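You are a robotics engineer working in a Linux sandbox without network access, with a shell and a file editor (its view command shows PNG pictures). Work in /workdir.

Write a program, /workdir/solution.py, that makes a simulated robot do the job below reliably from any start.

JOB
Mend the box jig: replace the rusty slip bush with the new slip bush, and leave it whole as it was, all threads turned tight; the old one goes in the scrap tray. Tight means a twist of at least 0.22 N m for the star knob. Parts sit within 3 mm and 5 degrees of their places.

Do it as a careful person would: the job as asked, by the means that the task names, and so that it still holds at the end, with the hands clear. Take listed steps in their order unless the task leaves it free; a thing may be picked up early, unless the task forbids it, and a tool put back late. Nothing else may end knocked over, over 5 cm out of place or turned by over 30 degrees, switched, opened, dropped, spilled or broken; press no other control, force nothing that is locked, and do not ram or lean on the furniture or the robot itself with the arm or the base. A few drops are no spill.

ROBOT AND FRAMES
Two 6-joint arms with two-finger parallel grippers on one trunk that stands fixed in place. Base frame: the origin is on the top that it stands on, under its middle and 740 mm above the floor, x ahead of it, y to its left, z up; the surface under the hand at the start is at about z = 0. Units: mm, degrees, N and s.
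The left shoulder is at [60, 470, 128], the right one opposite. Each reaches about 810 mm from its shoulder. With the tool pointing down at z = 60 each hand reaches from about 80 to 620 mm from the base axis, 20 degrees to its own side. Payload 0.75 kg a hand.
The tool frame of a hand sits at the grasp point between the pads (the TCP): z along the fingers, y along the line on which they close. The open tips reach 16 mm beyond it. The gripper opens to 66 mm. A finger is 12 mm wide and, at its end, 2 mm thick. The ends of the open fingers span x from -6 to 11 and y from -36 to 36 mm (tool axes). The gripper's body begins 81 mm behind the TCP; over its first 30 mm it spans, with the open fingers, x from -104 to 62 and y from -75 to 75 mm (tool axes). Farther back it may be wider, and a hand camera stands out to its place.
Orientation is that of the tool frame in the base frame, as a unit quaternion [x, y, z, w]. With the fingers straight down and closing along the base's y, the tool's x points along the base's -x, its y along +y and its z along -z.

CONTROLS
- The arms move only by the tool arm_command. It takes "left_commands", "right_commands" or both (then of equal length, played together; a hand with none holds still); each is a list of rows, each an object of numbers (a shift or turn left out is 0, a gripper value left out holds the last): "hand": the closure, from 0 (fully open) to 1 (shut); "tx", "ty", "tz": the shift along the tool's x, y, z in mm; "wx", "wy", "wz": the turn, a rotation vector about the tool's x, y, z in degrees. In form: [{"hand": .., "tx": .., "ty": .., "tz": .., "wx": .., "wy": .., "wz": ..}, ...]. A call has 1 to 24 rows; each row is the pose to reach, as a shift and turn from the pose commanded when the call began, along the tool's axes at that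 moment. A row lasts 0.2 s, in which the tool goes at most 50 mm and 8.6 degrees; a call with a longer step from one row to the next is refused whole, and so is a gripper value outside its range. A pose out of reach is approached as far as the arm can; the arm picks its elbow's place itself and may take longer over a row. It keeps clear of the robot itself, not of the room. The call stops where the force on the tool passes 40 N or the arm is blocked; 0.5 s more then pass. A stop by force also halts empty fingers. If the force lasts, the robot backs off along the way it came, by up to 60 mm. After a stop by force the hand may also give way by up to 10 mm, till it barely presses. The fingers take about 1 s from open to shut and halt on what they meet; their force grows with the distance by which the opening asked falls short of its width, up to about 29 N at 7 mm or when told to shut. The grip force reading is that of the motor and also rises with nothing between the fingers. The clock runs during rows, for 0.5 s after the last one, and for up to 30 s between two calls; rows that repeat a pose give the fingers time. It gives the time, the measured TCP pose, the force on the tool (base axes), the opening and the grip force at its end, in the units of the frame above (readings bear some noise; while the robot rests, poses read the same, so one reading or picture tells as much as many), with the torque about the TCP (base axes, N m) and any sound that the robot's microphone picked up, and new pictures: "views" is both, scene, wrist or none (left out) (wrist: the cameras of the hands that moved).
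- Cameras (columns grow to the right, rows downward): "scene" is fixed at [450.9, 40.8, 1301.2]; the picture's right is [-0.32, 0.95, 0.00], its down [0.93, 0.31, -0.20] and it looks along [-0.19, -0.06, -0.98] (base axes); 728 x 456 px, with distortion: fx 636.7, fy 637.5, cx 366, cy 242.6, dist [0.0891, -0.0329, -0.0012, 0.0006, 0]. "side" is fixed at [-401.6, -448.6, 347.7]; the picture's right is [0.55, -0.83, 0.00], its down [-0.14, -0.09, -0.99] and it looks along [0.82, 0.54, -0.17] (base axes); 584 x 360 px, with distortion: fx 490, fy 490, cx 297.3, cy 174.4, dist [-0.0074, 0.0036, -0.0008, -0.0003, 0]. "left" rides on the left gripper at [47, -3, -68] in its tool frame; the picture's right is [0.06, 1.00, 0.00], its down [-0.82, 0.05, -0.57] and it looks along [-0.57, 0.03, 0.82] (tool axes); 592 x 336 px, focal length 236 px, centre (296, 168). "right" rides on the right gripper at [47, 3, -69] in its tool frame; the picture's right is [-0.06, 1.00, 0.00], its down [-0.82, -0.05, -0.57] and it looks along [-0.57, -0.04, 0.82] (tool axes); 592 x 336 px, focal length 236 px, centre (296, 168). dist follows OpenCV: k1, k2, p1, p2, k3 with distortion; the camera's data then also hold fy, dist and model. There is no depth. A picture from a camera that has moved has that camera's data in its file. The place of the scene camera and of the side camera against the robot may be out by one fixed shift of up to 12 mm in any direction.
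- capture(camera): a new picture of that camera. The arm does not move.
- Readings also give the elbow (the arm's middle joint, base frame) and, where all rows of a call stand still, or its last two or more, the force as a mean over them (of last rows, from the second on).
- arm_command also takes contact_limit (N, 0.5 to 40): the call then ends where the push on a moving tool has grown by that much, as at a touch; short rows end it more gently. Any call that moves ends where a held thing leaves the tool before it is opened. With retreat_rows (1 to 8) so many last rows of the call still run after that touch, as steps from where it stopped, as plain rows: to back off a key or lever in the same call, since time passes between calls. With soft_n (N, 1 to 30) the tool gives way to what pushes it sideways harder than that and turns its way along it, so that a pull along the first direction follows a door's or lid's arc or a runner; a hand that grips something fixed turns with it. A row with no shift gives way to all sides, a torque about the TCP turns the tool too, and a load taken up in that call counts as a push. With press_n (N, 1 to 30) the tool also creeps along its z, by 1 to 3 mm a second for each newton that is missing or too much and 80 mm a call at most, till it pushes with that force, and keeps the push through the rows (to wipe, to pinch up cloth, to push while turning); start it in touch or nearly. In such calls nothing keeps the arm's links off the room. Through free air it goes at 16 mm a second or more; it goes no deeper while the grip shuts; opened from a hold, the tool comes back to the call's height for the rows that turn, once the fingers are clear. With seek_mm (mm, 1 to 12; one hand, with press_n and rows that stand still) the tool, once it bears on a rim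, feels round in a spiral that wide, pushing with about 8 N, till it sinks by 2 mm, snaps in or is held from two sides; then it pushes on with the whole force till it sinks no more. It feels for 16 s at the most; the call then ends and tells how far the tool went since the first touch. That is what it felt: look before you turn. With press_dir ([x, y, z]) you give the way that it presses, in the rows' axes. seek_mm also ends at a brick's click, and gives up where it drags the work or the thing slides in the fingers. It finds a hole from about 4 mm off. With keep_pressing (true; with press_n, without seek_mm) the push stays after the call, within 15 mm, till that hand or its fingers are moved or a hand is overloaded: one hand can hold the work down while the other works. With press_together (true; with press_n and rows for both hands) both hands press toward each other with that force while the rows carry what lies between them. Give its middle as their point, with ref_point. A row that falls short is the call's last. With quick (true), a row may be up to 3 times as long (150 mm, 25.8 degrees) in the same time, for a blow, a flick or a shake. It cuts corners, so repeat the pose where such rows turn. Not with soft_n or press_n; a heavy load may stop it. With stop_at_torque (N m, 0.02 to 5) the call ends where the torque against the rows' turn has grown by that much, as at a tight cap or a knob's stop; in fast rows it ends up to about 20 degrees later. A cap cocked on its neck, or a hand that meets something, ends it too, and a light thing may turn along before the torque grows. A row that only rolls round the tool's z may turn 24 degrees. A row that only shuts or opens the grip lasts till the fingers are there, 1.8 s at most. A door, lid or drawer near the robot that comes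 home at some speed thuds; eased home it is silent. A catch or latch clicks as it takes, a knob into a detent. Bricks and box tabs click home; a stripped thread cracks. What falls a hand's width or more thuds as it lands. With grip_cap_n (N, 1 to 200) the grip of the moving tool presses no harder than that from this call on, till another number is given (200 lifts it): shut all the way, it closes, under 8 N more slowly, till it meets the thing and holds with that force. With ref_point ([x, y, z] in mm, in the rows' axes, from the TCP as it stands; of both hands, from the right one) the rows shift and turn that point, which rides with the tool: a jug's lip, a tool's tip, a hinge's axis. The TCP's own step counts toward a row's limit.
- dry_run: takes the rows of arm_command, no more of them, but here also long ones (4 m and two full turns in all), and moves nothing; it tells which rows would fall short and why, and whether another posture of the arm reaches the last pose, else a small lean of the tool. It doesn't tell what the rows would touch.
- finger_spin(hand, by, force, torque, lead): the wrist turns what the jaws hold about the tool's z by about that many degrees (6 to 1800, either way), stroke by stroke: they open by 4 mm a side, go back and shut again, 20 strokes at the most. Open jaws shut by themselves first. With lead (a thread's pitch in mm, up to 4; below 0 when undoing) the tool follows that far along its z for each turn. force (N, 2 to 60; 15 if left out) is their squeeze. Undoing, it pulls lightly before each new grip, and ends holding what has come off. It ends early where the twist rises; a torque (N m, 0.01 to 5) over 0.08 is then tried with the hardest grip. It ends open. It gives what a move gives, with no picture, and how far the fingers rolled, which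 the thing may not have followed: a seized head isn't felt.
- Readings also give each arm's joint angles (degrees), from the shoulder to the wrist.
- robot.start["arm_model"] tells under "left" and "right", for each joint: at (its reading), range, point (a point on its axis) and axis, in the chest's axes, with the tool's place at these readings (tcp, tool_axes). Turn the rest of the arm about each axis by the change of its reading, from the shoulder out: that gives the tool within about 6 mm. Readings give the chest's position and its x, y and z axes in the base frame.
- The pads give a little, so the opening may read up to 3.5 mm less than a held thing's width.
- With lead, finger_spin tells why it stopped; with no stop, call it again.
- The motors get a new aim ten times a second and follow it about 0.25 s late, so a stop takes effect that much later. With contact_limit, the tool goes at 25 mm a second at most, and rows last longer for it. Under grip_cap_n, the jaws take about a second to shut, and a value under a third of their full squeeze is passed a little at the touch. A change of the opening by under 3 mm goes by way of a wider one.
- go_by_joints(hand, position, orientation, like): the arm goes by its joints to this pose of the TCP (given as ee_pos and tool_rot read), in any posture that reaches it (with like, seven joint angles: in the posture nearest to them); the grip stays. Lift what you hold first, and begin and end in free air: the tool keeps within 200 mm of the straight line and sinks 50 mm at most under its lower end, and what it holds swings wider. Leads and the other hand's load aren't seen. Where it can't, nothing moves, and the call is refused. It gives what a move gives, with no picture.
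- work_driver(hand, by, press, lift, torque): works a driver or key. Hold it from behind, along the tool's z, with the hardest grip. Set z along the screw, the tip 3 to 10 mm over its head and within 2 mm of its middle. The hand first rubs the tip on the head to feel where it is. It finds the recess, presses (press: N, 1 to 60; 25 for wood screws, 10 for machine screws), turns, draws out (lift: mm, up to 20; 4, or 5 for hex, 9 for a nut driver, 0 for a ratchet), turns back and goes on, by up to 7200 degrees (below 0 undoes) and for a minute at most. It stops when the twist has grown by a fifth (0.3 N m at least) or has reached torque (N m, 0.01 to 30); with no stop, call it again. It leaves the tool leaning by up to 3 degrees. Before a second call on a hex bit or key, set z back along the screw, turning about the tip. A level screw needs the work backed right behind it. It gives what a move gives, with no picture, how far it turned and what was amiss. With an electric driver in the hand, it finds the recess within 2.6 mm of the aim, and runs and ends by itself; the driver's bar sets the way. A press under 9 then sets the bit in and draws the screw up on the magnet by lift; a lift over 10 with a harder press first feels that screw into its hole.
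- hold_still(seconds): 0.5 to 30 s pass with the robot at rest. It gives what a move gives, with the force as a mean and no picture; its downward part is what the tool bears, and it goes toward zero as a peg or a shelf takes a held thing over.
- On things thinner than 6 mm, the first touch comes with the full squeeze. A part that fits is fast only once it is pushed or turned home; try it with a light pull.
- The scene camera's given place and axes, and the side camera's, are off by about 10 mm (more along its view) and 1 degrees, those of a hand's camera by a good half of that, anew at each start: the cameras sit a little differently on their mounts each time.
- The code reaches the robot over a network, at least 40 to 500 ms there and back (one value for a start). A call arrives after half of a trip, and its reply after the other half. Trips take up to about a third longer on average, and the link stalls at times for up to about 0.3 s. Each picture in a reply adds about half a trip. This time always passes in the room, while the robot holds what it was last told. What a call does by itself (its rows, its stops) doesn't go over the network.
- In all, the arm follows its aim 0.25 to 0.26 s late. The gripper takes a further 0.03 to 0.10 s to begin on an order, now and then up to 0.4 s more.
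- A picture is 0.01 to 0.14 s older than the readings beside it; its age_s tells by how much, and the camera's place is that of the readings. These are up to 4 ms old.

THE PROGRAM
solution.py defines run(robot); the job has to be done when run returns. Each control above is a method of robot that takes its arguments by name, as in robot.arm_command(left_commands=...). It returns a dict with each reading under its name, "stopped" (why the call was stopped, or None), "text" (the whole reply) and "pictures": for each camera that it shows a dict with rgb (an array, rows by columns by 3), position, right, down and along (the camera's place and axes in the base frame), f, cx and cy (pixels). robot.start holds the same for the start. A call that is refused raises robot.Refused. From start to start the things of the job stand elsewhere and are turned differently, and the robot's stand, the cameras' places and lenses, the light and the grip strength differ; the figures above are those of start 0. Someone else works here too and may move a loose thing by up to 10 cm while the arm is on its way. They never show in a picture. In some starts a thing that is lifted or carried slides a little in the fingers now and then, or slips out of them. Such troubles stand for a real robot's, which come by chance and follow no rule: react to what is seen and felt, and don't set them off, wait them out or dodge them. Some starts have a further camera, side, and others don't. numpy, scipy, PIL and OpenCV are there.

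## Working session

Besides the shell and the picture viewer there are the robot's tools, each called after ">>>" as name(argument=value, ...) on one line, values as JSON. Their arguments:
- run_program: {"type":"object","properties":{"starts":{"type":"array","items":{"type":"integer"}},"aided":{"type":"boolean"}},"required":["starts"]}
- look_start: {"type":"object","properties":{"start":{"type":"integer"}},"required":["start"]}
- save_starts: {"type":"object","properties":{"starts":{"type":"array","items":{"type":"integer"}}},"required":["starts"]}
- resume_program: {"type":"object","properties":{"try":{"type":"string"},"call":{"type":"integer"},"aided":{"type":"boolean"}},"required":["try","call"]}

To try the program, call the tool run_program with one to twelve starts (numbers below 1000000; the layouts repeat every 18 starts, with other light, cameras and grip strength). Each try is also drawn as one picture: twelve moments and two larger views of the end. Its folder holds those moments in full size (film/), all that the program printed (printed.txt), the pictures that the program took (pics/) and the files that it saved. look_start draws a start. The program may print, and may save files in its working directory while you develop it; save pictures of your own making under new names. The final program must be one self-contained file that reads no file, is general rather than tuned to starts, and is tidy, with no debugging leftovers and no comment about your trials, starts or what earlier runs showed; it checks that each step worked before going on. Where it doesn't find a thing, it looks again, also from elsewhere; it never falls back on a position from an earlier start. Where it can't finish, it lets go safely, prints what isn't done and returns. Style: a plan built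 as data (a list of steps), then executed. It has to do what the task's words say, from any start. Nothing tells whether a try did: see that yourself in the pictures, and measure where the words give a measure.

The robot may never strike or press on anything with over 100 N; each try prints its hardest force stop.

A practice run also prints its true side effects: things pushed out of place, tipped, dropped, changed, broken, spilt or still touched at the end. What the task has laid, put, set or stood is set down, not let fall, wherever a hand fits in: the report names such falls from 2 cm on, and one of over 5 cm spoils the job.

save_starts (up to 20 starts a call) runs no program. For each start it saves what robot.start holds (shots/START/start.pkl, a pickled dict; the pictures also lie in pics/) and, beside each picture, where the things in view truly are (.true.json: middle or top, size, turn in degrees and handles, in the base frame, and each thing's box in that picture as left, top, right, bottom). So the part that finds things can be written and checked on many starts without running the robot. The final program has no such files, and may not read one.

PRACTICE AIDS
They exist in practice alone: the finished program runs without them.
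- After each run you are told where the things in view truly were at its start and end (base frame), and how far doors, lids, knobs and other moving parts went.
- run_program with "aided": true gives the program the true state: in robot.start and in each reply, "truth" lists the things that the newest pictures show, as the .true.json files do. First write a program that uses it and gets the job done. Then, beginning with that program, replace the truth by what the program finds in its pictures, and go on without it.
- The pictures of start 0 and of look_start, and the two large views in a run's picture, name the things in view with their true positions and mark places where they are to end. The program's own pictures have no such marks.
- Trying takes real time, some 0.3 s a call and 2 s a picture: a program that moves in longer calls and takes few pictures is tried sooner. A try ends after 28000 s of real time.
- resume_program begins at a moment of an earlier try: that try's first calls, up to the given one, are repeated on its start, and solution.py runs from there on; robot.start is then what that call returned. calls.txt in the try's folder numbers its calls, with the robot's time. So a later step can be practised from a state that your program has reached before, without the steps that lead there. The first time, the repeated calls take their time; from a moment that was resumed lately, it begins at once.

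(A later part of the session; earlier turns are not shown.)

```bash
cd /workdir; cat dev/p5_job.py
```

```text
# ---------------------------------------------------------------- the job

Hold = namedtuple("Hold", "arm part grip")      # grip: the tool's pose in the part's frame
Option = namedtuple("Option", "merit place")
Choice = namedtuple("Choice", "merit arm grip place")
NO_OPTION = Option(-np.inf, None)
COMFORT = 20.0                                  # the merit of a pose with all the room that is wanted
LEAN = 48.0                                     # the leeway of the tool where a part is merely set down
STROKE = 288.0                                  # a whole number of the knob's ten gripping faces
ATTEMPTS = 6
MISHAPS = (Trouble, LookupError, ValueError)    # the latter two where a search or a fit comes up empty
SNUG, TIGHT = 0.1, 0.32                         # twists on the knob in N m, beyond its free running


class Job:
    """What is known of the bench, and the skills that the plan's steps are made of."""

    def __init__(self, robot):
        self.link = Link(robot)
        self.arms = [Arm(self.link, side) for side in ("right", "left")]
        self.arm = self.arms[0]         # the one at work
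        self.bench = Bench([arm.shoulder for arm in self.arms])
        self.jig = None
        self.hole = 0.0                 # where along the jig the rusty bush was found
        self.places = {}                # where each thing was last seen or put
        self.seated = {OLD, BAR, KNOB}
        self.hold = None
        self.lost_at = None             # where a thing was last missed
        self.failed = []                # poses of the tool from which a part could not be taken
        self.free_running = []          # the torques read while the knob ran freely

    # The jig and what is around it

    def seat_of(self, part):
        return self.jig @ shift(0, self.hole if part in (OLD, NEW) else 0, part.seat_level)

    def place_of(self, part):
        return self.arm.tool @ inverse(self.hold.grip) if self.hold and self.hold.part is part else self.places[part]

    def jig_as_it_is(self, but=None):
        seated = self.seated - {but}
        return jig_shape(None if seated & {OLD, NEW} else self.hole, BAR in seated)

    def obstacles(self, but=None):
        in_hand = self.hold.part if self.hold else None
        things = [surface(thing.shape, place) for thing, place in self.places.items() if thing not in (but, in_hand)]
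        jig = [] if self.jig is None else [surface(self.jig_as_it_is(but) + UNDER_PLATE, self.jig)]
        standing = self.bench.standing
        if but in self.places and but is not in_hand:
            standing = standing[norm(standing[:, :2] - self.places[but][:2, 3]) > 20]
        return np.concatenate([self.bench.robot + self.arm.error[6:], standing] + jig + things)

    def nearest_arm(self, place):
        return min(self.arms, key=lambda arm: norm(arm.shoulder - place[:3, 3]))

    def spots(self, part, towards, arms, openness=0.0):
        """Free places on the bench for a part: first those near a point, in the open and in easy reach of the arms."""
        free = self.bench.bare & ~near_to(self.obstacles(but=part), 12) & (CELLS[:, 0] > 0).reshape(PLAN_SIZE)
        depth = (ndimage.distance_transform_edt(free) * CELL).ravel()
        length = part.half_size[1] - part.half_size[0]
        cells = np.flatnonzero(depth > part.half_size[0] + (14 if length else 26))
        found = []
        strain = sum(np.maximum(np.abs(norm(CELLS[cells] - arm.shoulder[:2]) - 380) - 160, 0) for arm in arms)
        costs = (norm(CELLS[cells] - towards[:2]) + 2 * np.maximum(170 - norm(CELLS[cells]), 0)
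                 + 6 * strain - openness * np.minimum(depth[cells], 100))
        for cell in cells[np.argsort(costs)][::4]:
            if len(found) < 16 and all(norm(CELLS[cell] - spot[:2, 3]) > 45 for spot in found):
                for yaw in (0, 20, -20, 45, -45, 65, -65) if length else (0,):
                    spot = shift(*CELLS[cell]) @ turn(Z, yaw)
                    if depth[cell_of(carry(spot, span(length, 6)[:, None] * Y))].min() > part.half_size[0] + 8:
                        found.append(spot)
                        break
        return found

    # Seeing

    def look(self):
        """A picture from the hand at work, whose errors are learnt anew where the jig is in it."""
        arm = self.arm
        view = arm.look()
        hidden = view.hidden.copy()
        if self.hold:
            hidden |= view.cover(self.hold.part.shape, inverse(self.hold.grip @ arm.mount))
        if KNOB in self.seated:
            hidden |= view.cover([Prism(circle(20), 90, 122, BLUE)], inverse(view.camera) @ self.jig)
        searches = [((2.5, 2.5, 2.5, 0.5, 0.5, 0.5), None),
                    ((4, 4, 4, 1, 1, 1), grid(span(9, 3), span(9, 3), span(4, 4), [0], [0], [0]))]
        if not arm.calibrated:
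            searches = [((15, 15, 15, 3, 3, 3), grid(span(56, 4), span(56, 4), span(12, 12), [0], [0], span(6, 3)))]
        for doubt, steps in searches:
            fit = view.locate(self.jig_as_it_is(), inverse(view.camera) @ self.jig, doubt, steps,
                              inverse(arm.mount) if arm.calibrated else None, hidden, blur=2.5)
            if fit.support > 0.66 and fit.count > (110 if arm.calibrated else 250):
                spread = 12 * np.linalg.inv(fit.firmness) if arm.calibrated else np.zeros((6, 6))
                if np.diag(spread)[:3].max() > 2 ** 2:
                    break
                for _ in range(1 if arm.calibrated else 2):
                    arm.learn_pose(self.jig @ inverse(arm.mount @ fit.pose), spread)
                view.camera, arm.calibrated = arm.tool @ arm.mount, True
                break
        return view

    def overview(self):
        """A picture from the fixed camera, with both arms out of its way."""
        for arm in self.arms:
            self.park(arm)
        view = View(self.link.call("capture", camera="scene")["pictures"]["scene"])
        view.camera = lifted(view.camera, self.bench.camera_rise)
        return view

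    def floors(self, part):
        """The map of the heights at which a loose part may rest."""
        floors = self.bench.floors()
        if TRAY in self.places:
            floors[footprint(self.places[TRAY], *TRAY.half_size)] = 4
        floors[footprint(self.jig, 60, 130)] = 10
        floors[footprint(self.jig, 30, 118)] = 62
        for y in BUSH_ROW:
            floors[footprint(self.jig @ shift(0, y), 10, 10)] = 62 if y == self.hole else 80
        if BAR in self.seated or part is BAR:
            floors[footprint(self.jig, 14, 114)] = 90
        return floors

    def sightings(self, view, thing):
        """Where in a picture a loose thing may be, on the bench or fallen on something; the likeliest place first."""
        if thing is TRAY:
            return search(view, thing, coloured_spots(view, thing, self.bench.floors()))
        floors = self.floors(thing)
        uneven = near_to(self.obstacles(but=thing), 30) & (self.lost_at is not None)
        if thing is NEW:
            steel = view.cover(self.jig_as_it_is()[1:], inverse(view.camera) @ self.jig)
            spots = [*coloured_spots(view, thing, np.where(floors < 62, floors, np.nan), steel),
                     *self.grey_spots(view, floors)]
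            uneven &= floors >= 62
        else:
            spots = coloured_spots(view, thing, floors)
        found = search(view, thing, spots, uneven=uneven)
        return sorted((afloat(view, thing, one, floors) for one in found), key=by_merit, reverse=True)

    def grey_spots(self, view, floors):
        """Spots near the latest loss on which steel does not show by its colour: the jig's plate and low clutter."""
        for offset in grid(span(40, 20), span(40, 20), [0]) if self.lost_at is not None else ():
            spot = self.lost_at + offset
            spot[2] = read_map(floors, spot) or LOW * ~read_map(self.bench.bare, spot)
            seen = carry(inverse(view.camera), spot)
            if spot[2] >= LOW and norm(seen) < 320 and view.contains(view.project(seen)):
                yield shift(*spot)

    def note(self, thing, sightings, least):
        """Note the place of the best sighting, if it is good enough; tells whether it is."""
        merit, place = max(sightings, key=by_merit, default=Sighting(0, None))
        if merit > least:
            self.places[thing] = place
        return merit > least

    def sight(self, thing, benefit=DOUBT):
        """Look for a thing from where the hand is, with some benefit of the doubt; tells whether it was seen."""
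        view, last = self.look(), self.places[thing]
        if thing in self.seated:
            return self.note(thing, [track_seated(view, thing, last)], 0.42)
        still = track(view, thing, last)
        if askew(still.place):
            still = still._replace(place=afloat(view, thing, still, self.floors(thing)).place)
        if still.merit < SURE + DOUBT - benefit:
            near = [found for found in self.sightings(view, thing) if norm(gap(found.place, last)[:3]) < 150]
            if self.note(thing, near, max(thing.sure, still.merit + 0.1)):
                return True
        return self.note(thing, [still], thing.sure - benefit)

    def miss(self, thing, point):
        self.places.pop(thing, None)
        self.seated.discard(thing)
        self.lost_at = point * (1, 1, 0)

    def stand_over(self, point, height):
        """Bring the camera of a free hand over a point; tells whether one could get there."""
        for arm in sorted(self.arms, key=lambda arm: norm(arm.shoulder - point) + 120 * (arm is not self.arm)):
            if self.vantage(arm, point, height) is not None:
                self.use(arm)
                arm.set_fingers(FULL_OPENING)
                self.travel(self.vantage(arm, point, height))
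                return True
        return False

    def views_of_bench(self):
        """Pictures from over the place of the latest loss, from the fixed camera, then from all over the bench."""
        middle = self.jig[:3, 3] if self.lost_at is None else self.lost_at
        if self.lost_at is not None and self.stand_over(middle, 210):
            yield self.look()
        yield self.overview()
        for point in sorted(grid((100, 220, 340), np.arange(-540, 400, 180), [0]), key=lambda p: norm(p - middle)):
            if self.stand_over(point, 210):
                yield self.look()

    def fell_back(self, part):
        """Tells whether a part that was lost over its seat has dropped into it."""
        seat = lifted(self.seat_of(part), THREAD_LENGTH * (part is KNOB))
        if norm(self.lost_at[:2] - seat[:2, 3]) > 70 or not self.stand_over(seat[:3, 3], part.waist + 50):
            return False
        self.places[part] = seat
        self.seated.add(part)
        if not self.sight(part) or norm(gap(self.places[part], seat)[:3]) > 5:
            self.miss(part, self.lost_at)
        return part in self.seated

    def find(self, thing):
        """Seek a loose thing all over the bench, and then once more with less proof asked of it."""
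        if thing is not TRAY and self.lost_at is not None and self.fell_back(thing):
            return
        for benefit in (0, DOUBT / 2):
            tried = []
            for view in self.views_of_bench():
                for merit, place in self.sightings(view, thing)[:4]:
                    point = place[:3, 3]
                    if merit > thing.sure - DOUBT and all(norm(point - other) > 25 for other in tried):
                        tried.append(point)
                        if self.confirm(thing, place, benefit):
                            return
        raise Lost(f"the {thing.name} is nowhere to be seen")

    def confirm(self, thing, place, benefit):
        """Tells whether a close look shows a thing at about this place."""
        self.places[thing] = place
        if self.stand_over(place[:3, 3], 90 + thing.half_size[1]) and self.sight(thing, benefit):
            self.lost_at = None
        else:
            del self.places[thing]
        return thing in self.places

    def check_load(self):
        if self.hold and self.arm.opening < 0.6 * girth(self.hold.part, self.hold.grip):
            part, self.hold = self.hold.part, None
            self.miss(part, self.arm.tool[:3, 3])
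            raise Trouble(f"the {part.name} has slipped out of the fingers")

    def see_grip(self):
        """See how the part sits in the hand."""
        self.check_load()
        arm, part, grip = self.hold
        view, pivot = self.look(), inverse(arm.mount) @ shift(part.pad_offset, 0, 8)
        view.hidden = cv2.erode(view.hidden, np.ones((17, 17), np.uint8))
        doubt = (2.5, 0.4, 2.5, 0.7, 4, 8 if part is KNOB else 0.7)
        fit = view.locate(part.shape, inverse(grip @ arm.mount), doubt, None, pivot)
        if fit.support < 0.68:
            steps = grid(span(14, 2), [0], span(10, 2), [0], span(28, 4), [0])
            other = view.locate(part.shape, inverse(grip @ arm.mount), doubt, steps, pivot)
            fit = other if other.support > fit.support + 0.1 else fit
        if fit.support > 0.45:
            self.hold = Hold(arm, part, inverse(arm.mount @ fit.pose))

    # Moving

    def option(self, arm, part, grip, places, obstacles, roll=0.0):
        """The best of some places, and of the turns about the part's axis, for a hand with this grip."""
        best, width = NO_OPTION, girth(part, grip)
        tips = carry(grip, grid((-1, 9), (-width / 2 - 8, width / 2 + 8), [16]))
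        for number, place in enumerate(places):
            floor = surface(part.shape, place)[:, 2].min()
            for spun in (place @ turn(Z, spin) for spin in np.arange(0, 360, max(part.period, 15))):
                tool = spun @ grip
                cost = 0.3 * number + 25 * max(0, abs(tool[2, 1]) - 0.1)
                if tool[2, 2] > -0.45 or abs(tool[2, 1]) > 0.5 or carry(spun, tips)[:, 2].min() < floor - 1.5:
                    continue
                raised_tool = lifted(tool, part.entry + 12)
                cost += 0.15 * arm.strain(tool) + sum(8 for other in self.failed if norm(gap(tool, other)) < 25)
                if norm(arm.to_wrist(raised_tool)) > 595 or COMFORT - cost <= best.merit:
                    continue
                play, fingers, body = berth(tool, width, obstacles)
                merit = min(fingers, 8) + 0.5 * min(body, 24) - 0.5 * (16 - play) - cost
                if min(fingers, body) < 0.5 or merit <= best.merit:
                    continue
                joints = arm.posture_for(tool)
                if joints is not None and arm.posture_for(raised_tool) is not None:
                    merit -= 0.004 * abs(joints[5] - roll) + 0.1 * max(0, abs(joints[5] - roll) - 125, 35 - joints[4])
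                    best = max(best, Option(merit, spun), key=by_merit)
            if best.merit > COMFORT - 1 - 0.3 * number:
                break
        return best

    def vantage(self, arm, point, height):
        """A pose above a point, or drawn back towards the shoulder, from which the hand's camera sees it."""
< truncated lines 284-430 >
...t is found again where a close look missed it is merely hard to see from there.
            trusted = missed_at is not None and norm(missed_at[:2] - place[:2, 3]) < 12
            way = posture(place)
            choice = self.choose(part, targets(), leeway) if way == posture(targets()[0]) else None
            for next_way in dict.fromkeys((max(way - 1, 0), way)):
                if choice is None:
                    stations = self.resting_places(part, next_way, (place if way else targets()[0])[:3, 3])
                    choice = self.choose(part, stations, LEAN)
            if choice is None:
                self.nudge(part)
                continue
            reach_known = choice.arm.calibrated
            self.use(choice.arm)
            if not reach_known:
                continue
            self.failed.append(choice.place @ choice.grip)
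            if self.pick(part, choice.grip, choice.place, trusted):
                self.failed.clear()
                if not stations:
                    return
                self.set_down(stations)
        raise Trouble(f"the {part.name} could not be taken up")

    def carry_over(self, targets, height, roll=None):
        """Bring the part in the hand over the best of the targets, and tell which that is."""
        arm, part, grip = self.hold
        place = self.option(arm, part, grip, targets, self.obstacles(), arm.joints[5] if roll is None else roll).place
        if place is None:
            raise Trouble(f"the {part.name} sits too badly in the hand to be placed")
        self.travel(arm.within_reach(lifted(place @ grip, height)))
        self.see_grip()
        return place

    def lower(self, place):
        """Lower the part in the hand until it rests; tells whether that is at its place."""
        for height, pace in ((8, 10), (-3, 2.5), (-7, 2.5), (-11, 2.5), (-15, 2.5), (-19, 2.5)):
            goal = lifted(place @ self.hold.grip, height)
            went = self.arm.move(goal, pace=pace, free=height > 0)
            self.check_load()
            if not went or height < 0 and self.arm.bears_above(lifted(goal, -1)):
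                break
        return self.height_over(place) < 10 and went

    def set_down(self, targets):
        place, part = self.carry_over(targets, 35), self.hold.part
        if not self.lower(place):
            self.bench.block(place)
            raise Trouble(f"something is in the way of the {part.name}")
        self.places[part] = place
        self.arm.relax()
        self.let_go(45)
        if not self.sight(part):
            self.miss(part, place[:3, 3])
            self.find(part)

    def put_in(self, part, floor=0.0, roll=0.0):
        """Lower the part in the hand into its hole or over its stud, down to some height above its seat."""
        seat = self.carry_over([self.seat_of(part)], part.entry + 16, roll)
        for _ in range(3):
            self.settle(lifted(seat @ self.hold.grip, part.entry + 6), 1.0, pace=4)
            if self.feed(seat, floor):
                self.places[part] = lifted(seat, floor)
                return
            self.go(lifted(self.arm.tool, part.entry + 16 - self.height_over(seat)), pace=4, free=False)
            self.see_grip()
        raise Trouble(f"the {part.name} does not go into its place")

    def feed(self, seat, floor):
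        """Lower the part step by step, feeling round where it bears on a rim; tells whether it got down."""
        arm, part, grip = self.hold
        line, seeks = seat @ grip, 0
        for _ in range(8):
            aim = max(min(self.height_over(seat) - 6, part.entry - 4), floor - 3)
            self.go(lifted(line, aim), pace=2, free=False)
            if aim < floor and self.height_over(seat) < floor + min(2.5, (part.entry - floor) / 2):
                return True
            if arm.bears_above(lifted(line, aim)):
                seeks += 1
                if seeks > 2:
                    break
                arm.seek(7)
                line = lifted(arm.tool, -self.height_over(seat))
        return False

    def height_over(self, seat):
        return self.place_of(self.hold.part)[2, 3] - seat[2, 3]

    # The knob on its stud

    def grip_knob(self, roll):
        """Shut the fingers on two faces of the knob, with the wrist at about this roll; tells how high the knob is."""
        grip, _ = next(grips(KNOB, UPRIGHT, UPRIGHT, 0))

        def stance():
            frames = [shift(*self.places[KNOB][:3, 3]) @ turn(Z, yaw_of(self.places[KNOB]) + spin) @ grip
                      for spin in range(0, 360, 36)]
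            rolls = [self.arm.posture_for(frame) for frame in frames]
            return frames[np.argmin([np.inf if joints is None else abs(joints[5] - roll) for joints in rolls])]

        self.arm.set_fingers(KNOB.width + 16)
        if norm(gap(stance(), self.arm.tool)[:3]) > 12:
            self.travel(self.arm.within_reach(lifted(stance(), 24)))
        else:
            self.go(stance())
        if not self.sight(KNOB):
            self.let_go()
            raise Trouble("the star knob is not to be seen on its stud")
        miss = gap(stance(), self.arm.tool)
        if norm(miss[:2]) > 1 or abs(miss[2]) > 2.5 or abs(miss[5]) > 2:
            self.settle(stance(), 1.2)
        self.arm.set_fingers(0)
        if abs(self.arm.opening - KNOB.width) > 4:
            raise Trouble("the fingers have missed the star knob")
        return self.places[KNOB][2, 3] - KNOB.seat_level

    def turn_knob(self, angle, **options):
        """Turn the gripped knob, clockwise down its thread; tells whether it went all the way."""
        before = self.arm.joints[5]
        went = self.arm.roll(angle, advance=PITCH * angle / 360, **options)
        turned = self.arm.joints[5] - before
        self.places[KNOB] = moved(self.places[KNOB], np.array([0, 0, -PITCH * turned / 360, 0, 0, -turned]))
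        return went

    def knob_comes_off(self):
        """Try the gripped knob with a light pull."""
        start = self.arm.tool
        self.go(lifted(start, 7), pace=2, free=False)
        if self.arm.tool[2, 3] > start[2, 3] + 3:
            return True
        self.go(lifted(start, -1), pace=2, free=False)
        return False

    def arm_for_knob(self):
        return min(self.arms, key=lambda arm: max(norm(arm.to_wrist(pointing_down(carry(self.jig, 140 * Z)))), 565)
                   + 5 * (arm is not self.arm))

    # The steps of the plan

    def survey(self):
        view = self.overview()
        found = search(view, JIG, coloured_spots(view, JIG, np.zeros(PLAN_SIZE)), (15, 15, 10, 1, 1, 5))
        if not found or found[0].merit < SURE - DOUBT:
            raise Trouble("the jig is not to be seen")
        jig = found[0].place
        self.bench.camera_rise -= jig[2, 3]
        view.camera = lifted(view.camera, -jig[2, 3])
        self.jig = shift(*jig[:2, 3]) @ turn(Z, yaw_of(jig))
        self.places.update({part: self.seat_of(part) for part in (BAR, KNOB)})
        self.bench.learn(view, view.cover(JIG.shape, inverse(view.camera) @ self.jig) | view.colours[YELLOW])
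        self.note(TRAY, self.sightings(view, TRAY), SURE)

    def undo_knob(self):
        self.use(self.arm_for_knob())
        for _ in range(14):
            if KNOB not in self.seated:
                return
            height = self.grip_knob(STROKE / 2)
            if not self.turn_knob(-STROKE):
                raise Trouble("the star knob does not turn")
            grip = inverse(self.places[KNOB]) @ self.arm.tool
            if height > THREAD_LENGTH - 1.7 and self.knob_comes_off():
                self.seated.discard(KNOB)
                self.lift_out(KNOB, grip)
        raise Trouble("the star knob does not come off its thread")

    def set_aside(self, part):
        def targets():
            middle = self.jig[:3, 3]
            return self.spots(part, middle - 60 * X + 100 * unit(self.arm.shoulder - middle), [self.arm])

        if not self.hold:
            self.fetch(part, targets)
        self.set_down(targets())

    def find_rusty(self):
        for height in (150, 190, 120):
            if not self.stand_over(self.jig[:3, 3] - 10 * X, height):
                continue
            view = self.look()
            jig = inverse(view.camera) @ self.jig
            tops = [view.project(carry(jig, raised(circle(8.5, 0, y), 80))) for y in BUSH_ROW]
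            rust = [(view.read(view.colours[RUST], top) & view.contains(top)).mean() for top in tops]
            if max(rust) > 0.5:
                self.hole = BUSH_ROW[np.argmax(rust)]
                self.places[OLD] = self.seat_of(OLD)
                return
        raise Trouble("no bush looks rusty")

    def tray_places(self):
        if TRAY not in self.places:
            self.find(TRAY)
        tray = shift(*self.places[TRAY][:2, 3], 4) @ turn(Z, yaw_of(self.places[TRAY]))
        spots = [tray @ shift(x, y) for x, y in ((0, 0), (0, -30), (0, 30), (-15, -35), (-15, 35))]
        return laid(OLD, spots, posture(self.place_of(OLD)), yaw_of(tray))

    def scrapped(self):
        if OLD not in self.places or TRAY not in self.places:
            return False
        middle = carry(inverse(self.places[TRAY]) @ self.places[OLD], 18 * Z)
        return (np.abs(middle[:2]) < TRAY.half_size).all() and middle[2] < 30

    def scrap(self):
        if OLD not in self.places:
            self.find(OLD)
        if self.scrapped():
            return
        self.fetch(OLD, self.tray_places)
        for height in (80, 130, 190):
            place = self.carry_over(self.tray_places(), height)
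            if self.sight(TRAY):
                break
        else:
            self.miss(TRAY, place[:3, 3])
            raise Trouble("the scrap tray has gone")
        self.set_down(self.tray_places())
        self.sight(TRAY)
        if not self.scrapped():
            raise Trouble("the rusty bush is not in the tray")

    def fit(self, part):
        if part not in self.places:
            self.find(part)
        if part not in self.seated:
            self.fetch(part, lambda: [self.seat_of(part)], part.leeway)
            self.put_in(part)
            self.seated.add(part)
            self.let_go()
        if not self.sight(part) or norm(gap(self.places[part], self.seat_of(part))[:3]) > 3:
            self.miss(part, self.seat_of(part)[:3, 3])
            raise Trouble(f"the {part.name} is not to be seen in its place")

    def start_knob(self):
        self.fetch(KNOB, lambda: [self.seat_of(KNOB)], KNOB.leeway)
        self.put_in(KNOB, THREAD_LENGTH, -STROKE / 2)
        self.turn_knob(STROKE / 2 - self.arm.joints[5], pace=12.5, stop_at_torque=0.15)
        if self.knob_comes_off():
            raise Trouble("the star knob has not caught its thread")
        self.seated.add(KNOB)
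        self.hold = None

    def tighten(self):
        arm, twists_read = self.arm, [0.0]
        for _ in range(14):
            height = self.grip_knob(-STROKE / 2)
            while arm.joints[5] < STROKE / 2 - 6:
                rest = STROKE / 2 - arm.joints[5]
                if max(twists_read) < SNUG and self.turn_knob(rest, pace=12.5, stop_at_torque=0.12):
                    if height > 2.5:
                        self.free_running.append(arm.torque)
                        break
                else:
                    self.turn_knob(4)
                twists_read.append(arm.torque - np.median(self.free_running or [0.1]))
                if min(twists_read[-2:]) > TIGHT:
                    self.let_go()
                    if not self.sight(KNOB) or self.places[KNOB][2, 3] > KNOB.seat_level + 2.5:
                        raise Trouble("the star knob is not down on the bar")
                    return
        raise Trouble("the star knob does not come tight")

    def finish(self):
        """Take both hands clear, and see that the rusty bush is still in the tray."""
        view = self.overview()
        tray = view.cover(TRAY.shape, inverse(view.camera) @ self.places.get(TRAY, self.jig)) > 0
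        if (view.colours[RUST] & tray).sum() < 12:
            self.miss(OLD, self.tray_places()[0][:3, 3])
            self.scrap()
            self.overview()

    # When a step goes wrong

    def recover(self):
        """Get the hand at work free, with what it holds set down on the bench."""
        if self.hold:
            self.check_load()
            self.go(self.arm.within_reach(lifted(self.arm.tool, 20)), pace=5, free=False)
            part, place = self.hold.part, self.place_of(self.hold.part)
            as_held = lifted(shift(*-place[:3, 3]) @ place, place[2, 3] - surface(part.shape, place)[:, 2].min())
            self.set_down(self.resting_places(part, posture(place), place[:3, 3])
                          + [shift(*spot[:3, 3]) @ as_held for spot in self.spots(part, place[:3, 3], [self.arm])])
        elif self.arm.tool[2, 3] < 150:
            self.let_go()

    def attempt(self, step):
        """Do a step, beginning it anew after a mishap; tells whether it is done."""
        for count in range(ATTEMPTS):
            try:
                if count:
                    self.recover()
                step.skill(self, *step.arguments)
                return True
            except MISHAPS as mishap:
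                print(f"Trying to {step.aim}: {mishap}.")
                if isinstance(mishap, Lost):
                    break
        return False

    def withdraw(self):
        """Put down what is in the hand, right below it if nowhere else, and take the hands clear."""
        with suppress(*MISHAPS):
            self.recover()
        with suppress(*MISHAPS):
            if self.hold:
                place = self.place_of(self.hold.part)
                self.lower(lifted(place, -surface(self.hold.part.shape, place)[:, 2].min()))
                self.let_go()
        for arm in self.arms:
            with suppress(*MISHAPS):
                self.park(arm)


Step = namedtuple("Step", "aim skill arguments")
PLAN = [
    Step("find the jig and the tray", Job.survey, ()),
    Step("find the new bush", Job.find, (NEW,)),
    Step("undo the star knob", Job.undo_knob, ()),
    Step("set the star knob aside", Job.set_aside, (KNOB,)),
    Step("set the keeper bar aside", Job.set_aside, (BAR,)),
    Step("find the rusty bush", Job.find_rusty, ()),
    Step("put the rusty bush in the scrap tray", Job.scrap, ()),
    Step("fit the new bush", Job.fit, (NEW,)),
    Step("put the keeper bar back", Job.fit, (BAR,)),
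    Step("start the star knob on its thread", Job.start_knob, ()),
    Step("turn the star knob tight", Job.tighten, ()),
    Step("take the hands clear", Job.finish, ()),
]


def run(robot):
    job = Job(robot)
    for number, step in enumerate(PLAN):
        if not job.attempt(step):
            job.withdraw()
            print("Not done: " + "; ".join(step.aim for step in PLAN[number:]) + ".")
            return
    print("The jig is mended.")
```

```bash
cd /workdir; sed -n 280,435p dev/p5_job.py
```

```text
        return best

    def vantage(self, arm, point, height):
        """A pose above a point, or drawn back towards the shoulder, from which the hand's camera sees it."""
        obstacles, towards = self.obstacles(), unit((arm.shoulder - point) * (1, 1, 0))
        outward = np.degrees(np.arctan2(-towards[1], -towards[0]))
        for back in (0, 50, 100, 150, 200):
            for yaw in (0, outward, 90, -90, 180) if back < 60 else (outward,):
                tool = pointing_down(point + height * Z + back * towards, yaw)
                if arm.posture_for(tool) is not None and min(room_for_hand(tool, obstacles, 0, 66)) > 25:
                    return tool
        return None

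    def travel(self, goal, arm=None):
        arm = arm or self.arm
        load = surface(self.hold.part.shape, inverse(self.hold.grip)) if self.hold and self.hold.arm is arm else None
        self.go(*route(arm, goal, self.obstacles(), load), arm=arm, pace=35 if load is None else 25)

    def go(self, *goals, arm=None, **options):
        went = (arm or self.arm).move(*goals, **options)
        self.check_load()
        if not went:
            raise Trouble(f"a move fell short ({fell_short(self.link.last)})")

    def settle(self, goal, within, pace=12.0):
        went = self.arm.settle(goal, within, pace)
        self.check_load()
        if not went:
            raise Trouble(f"the {self.arm.side} hand has met something on its way")

    def park(self, arm):
        outward = np.sign(arm.shoulder[1])
        rest = pointing_down(arm.shoulder + (260, 30 * outward, 160), -10 * outward)
        if norm(gap(rest, arm.tool)[:3]) > 60:
            self.travel(rest, arm)

    def use(self, arm):
        """Put one arm to work: the other stands back, and this one learns its errors from the jig."""
        for other in self.arms:
            if other is not arm:
                self.park(other)
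        self.arm = arm
        for offset in ((-20, 0, 230), (-60, 40, 260), (-40, -40, 210), (-100, 0, 240)):
            if arm.calibrated:
                return
            if arm.mount is None:
                arm.find_mount()
            stance = self.vantage(arm, carry(self.jig, offset) * (1, 1, 0), offset[2])
            if stance is not None:
                self.travel(stance)
                if arm.mount is not None or arm.find_mount():
                    self.look()
        if not arm.calibrated:
            raise Trouble(f"the {arm.side} hand's camera does not make out the jig")

    # Handling

    def choose(self, part, targets, leeway):
        """The arm and the grip with the most room, both at the part and at one of the targets."""
        obstacles, place, best = self.obstacles(but=part), self.places[part], Choice(-np.inf, None, None, None)
        leeway = min(leeway, part.leeway) if part in self.seated else leeway
        for arm in sorted(self.arms, key=lambda arm: arm is not self.arm) if targets else ():
            for grip, cost in grips(part, place, targets[0], leeway):
                cost += 3 * (arm is not self.arm)
                if best.merit >= 2 * COMFORT - 1 - cost:
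                    continue
                here = self.option(arm, part, grip, [place], obstacles)
                if here.merit + COMFORT - cost > best.merit:
                    there = self.option(arm, part, grip, targets, obstacles)
                    best = max(best, Choice(here.merit + there.merit - cost, arm, grip, here.place), key=by_merit)
        return best if best.arm else None

    def pick(self, part, grip, place, trusted):
        """Close in on a part, looking again on the way; tells whether it was there to be taken."""
        arm, loose, width = self.arm, part not in self.seated, girth(part, grip)
        opening = width + berth(place @ grip, width, self.obstacles(but=part))[0]
        arm.set_fingers(FULL_OPENING if loose else opening)
        self.travel(arm.within_reach(lifted(place @ grip, 65 if loose else part.entry + 12)))
        for height, within in ((24, 2.0), (0, 1.0)) if loose else ((0, 1.0),):
            if not self.sight(part) and (height or not loose) and not trusted:
                self.miss(part, place[:3, 3])
                return False
            seen = spun_like(part, self.places[part], place)
            if norm(gap(seen, place)[:3]) > 14 or norm(gap(seen, place)[3:]) > 20:
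                return False
            place = seen
            if arm.opening > opening + 2:
                arm.set_fingers(opening)
            self.settle(lifted(place @ grip, height), within)
        arm.set_fingers(0)
        if abs(arm.opening - width) > 4:
            self.let_go()
            return False
        self.lift_out(part, inverse(place) @ arm.tool)
        return True

    def lift_out(self, part, grip):
        arm, start = self.arm, self.arm.tool
        self.hold = Hold(arm, part, grip)
        arm.move(lifted(start, part.entry + 14), pace=4, free=False, contact_limit=30)
        self.check_load()
        if part in self.seated and arm.tool[2, 3] < start[2, 3] + part.entry:
            self.go(start, pace=4, free=False)
            self.let_go()
            raise Trouble(f"the {part.name} does not come off")
        self.seated.discard(part)
        self.see_grip()

    def let_go(self, rise=32):
        """Open the fingers and draw the hand up."""
        arm, self.hold = self.arm, None
        arm.set_fingers(arm.opening + 14)
        self.go(arm.within_reach(lifted(arm.tool, rise)), pace=10)

    def resting_places(self, part, way, towards):
        """Places near a point at which a part can rest in one posture, and from which it can be taken further."""
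        giver = self.arm if self.hold else self.nearest_arm(self.places[part])
        taker = self.nearest_arm(self.places.get(TRAY, self.jig) if part is OLD else self.jig)
        heading = np.degrees(np.arctan2(*(towards - giver.shoulder)[1::-1]))
        return laid(part, self.spots(part, towards, {giver, taker}, 3.0), way, heading)

    def nudge(self, part):
        """Press the shut fingertips on a loose part that cannot be gripped, and draw it towards open ground."""
        obstacles, points = self.obstacles(but=part), surface(part.shape, self.places[part])
        way, middle = shift(*way_out(part, self.places[part], obstacles)), carry(self.places[part], part.middle)
        top = np.r_[middle[:2], points[norm(points[:, :2] - middle[:2]) < 12, 2].max()]
        best = Choice(-3, None, None, None)
        for arm, yaw in product(self.arms, range(0, 360, 30)) if part not in self.seated else ():
            tool = pointing_down(top, yaw) @ shift(-4, 0, -16)
            if all(arm.posture_for(stop) is not None for stop in (way @ tool, lifted(tool, 40))):
                room = min(min(room_for_hand(stop, obstacles, 0, 0)) for stop in (tool, way @ tool))
                best = max(best, Choice(room, arm, None, tool), key=by_merit)
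        if best.arm is None:
            self.miss(part, middle)
            raise Trouble(f"no hand can get at the {part.name}")
        self.use(best.arm)
        self.travel(lifted(best.place, 30))
        self.arm.set_fingers(0)
        self.miss(part, carry(way, middle))
        self.go(lifted(best.place, -6), lifted(way @ best.place, -6), pace=3, free=False)
        self.go(lifted(self.arm.tool, 40), pace=10, free=False)

    def fetch(self, part, targets, leeway=LEAN):
        """Get a part into a hand that can take it to one of its targets, if need be by way of the bench."""
        for _ in range(8):
            missed_at = self.lost_at if self.failed else None
            if part not in self.places:
                self.find(part)
            place, stations = self.places[part], []

            # A part that is found again where a close look missed it is merely hard to see from there.
            trusted = missed_at is not None and norm(missed_at[:2] - place[:2, 3]) < 12
            way = posture(place)
            choice = self.choose(part, targets(), leeway) if way == posture(targets()[0]) else None
            for next_way in dict.fromkeys((max(way - 1, 0), way)):
                if choice is None:
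```

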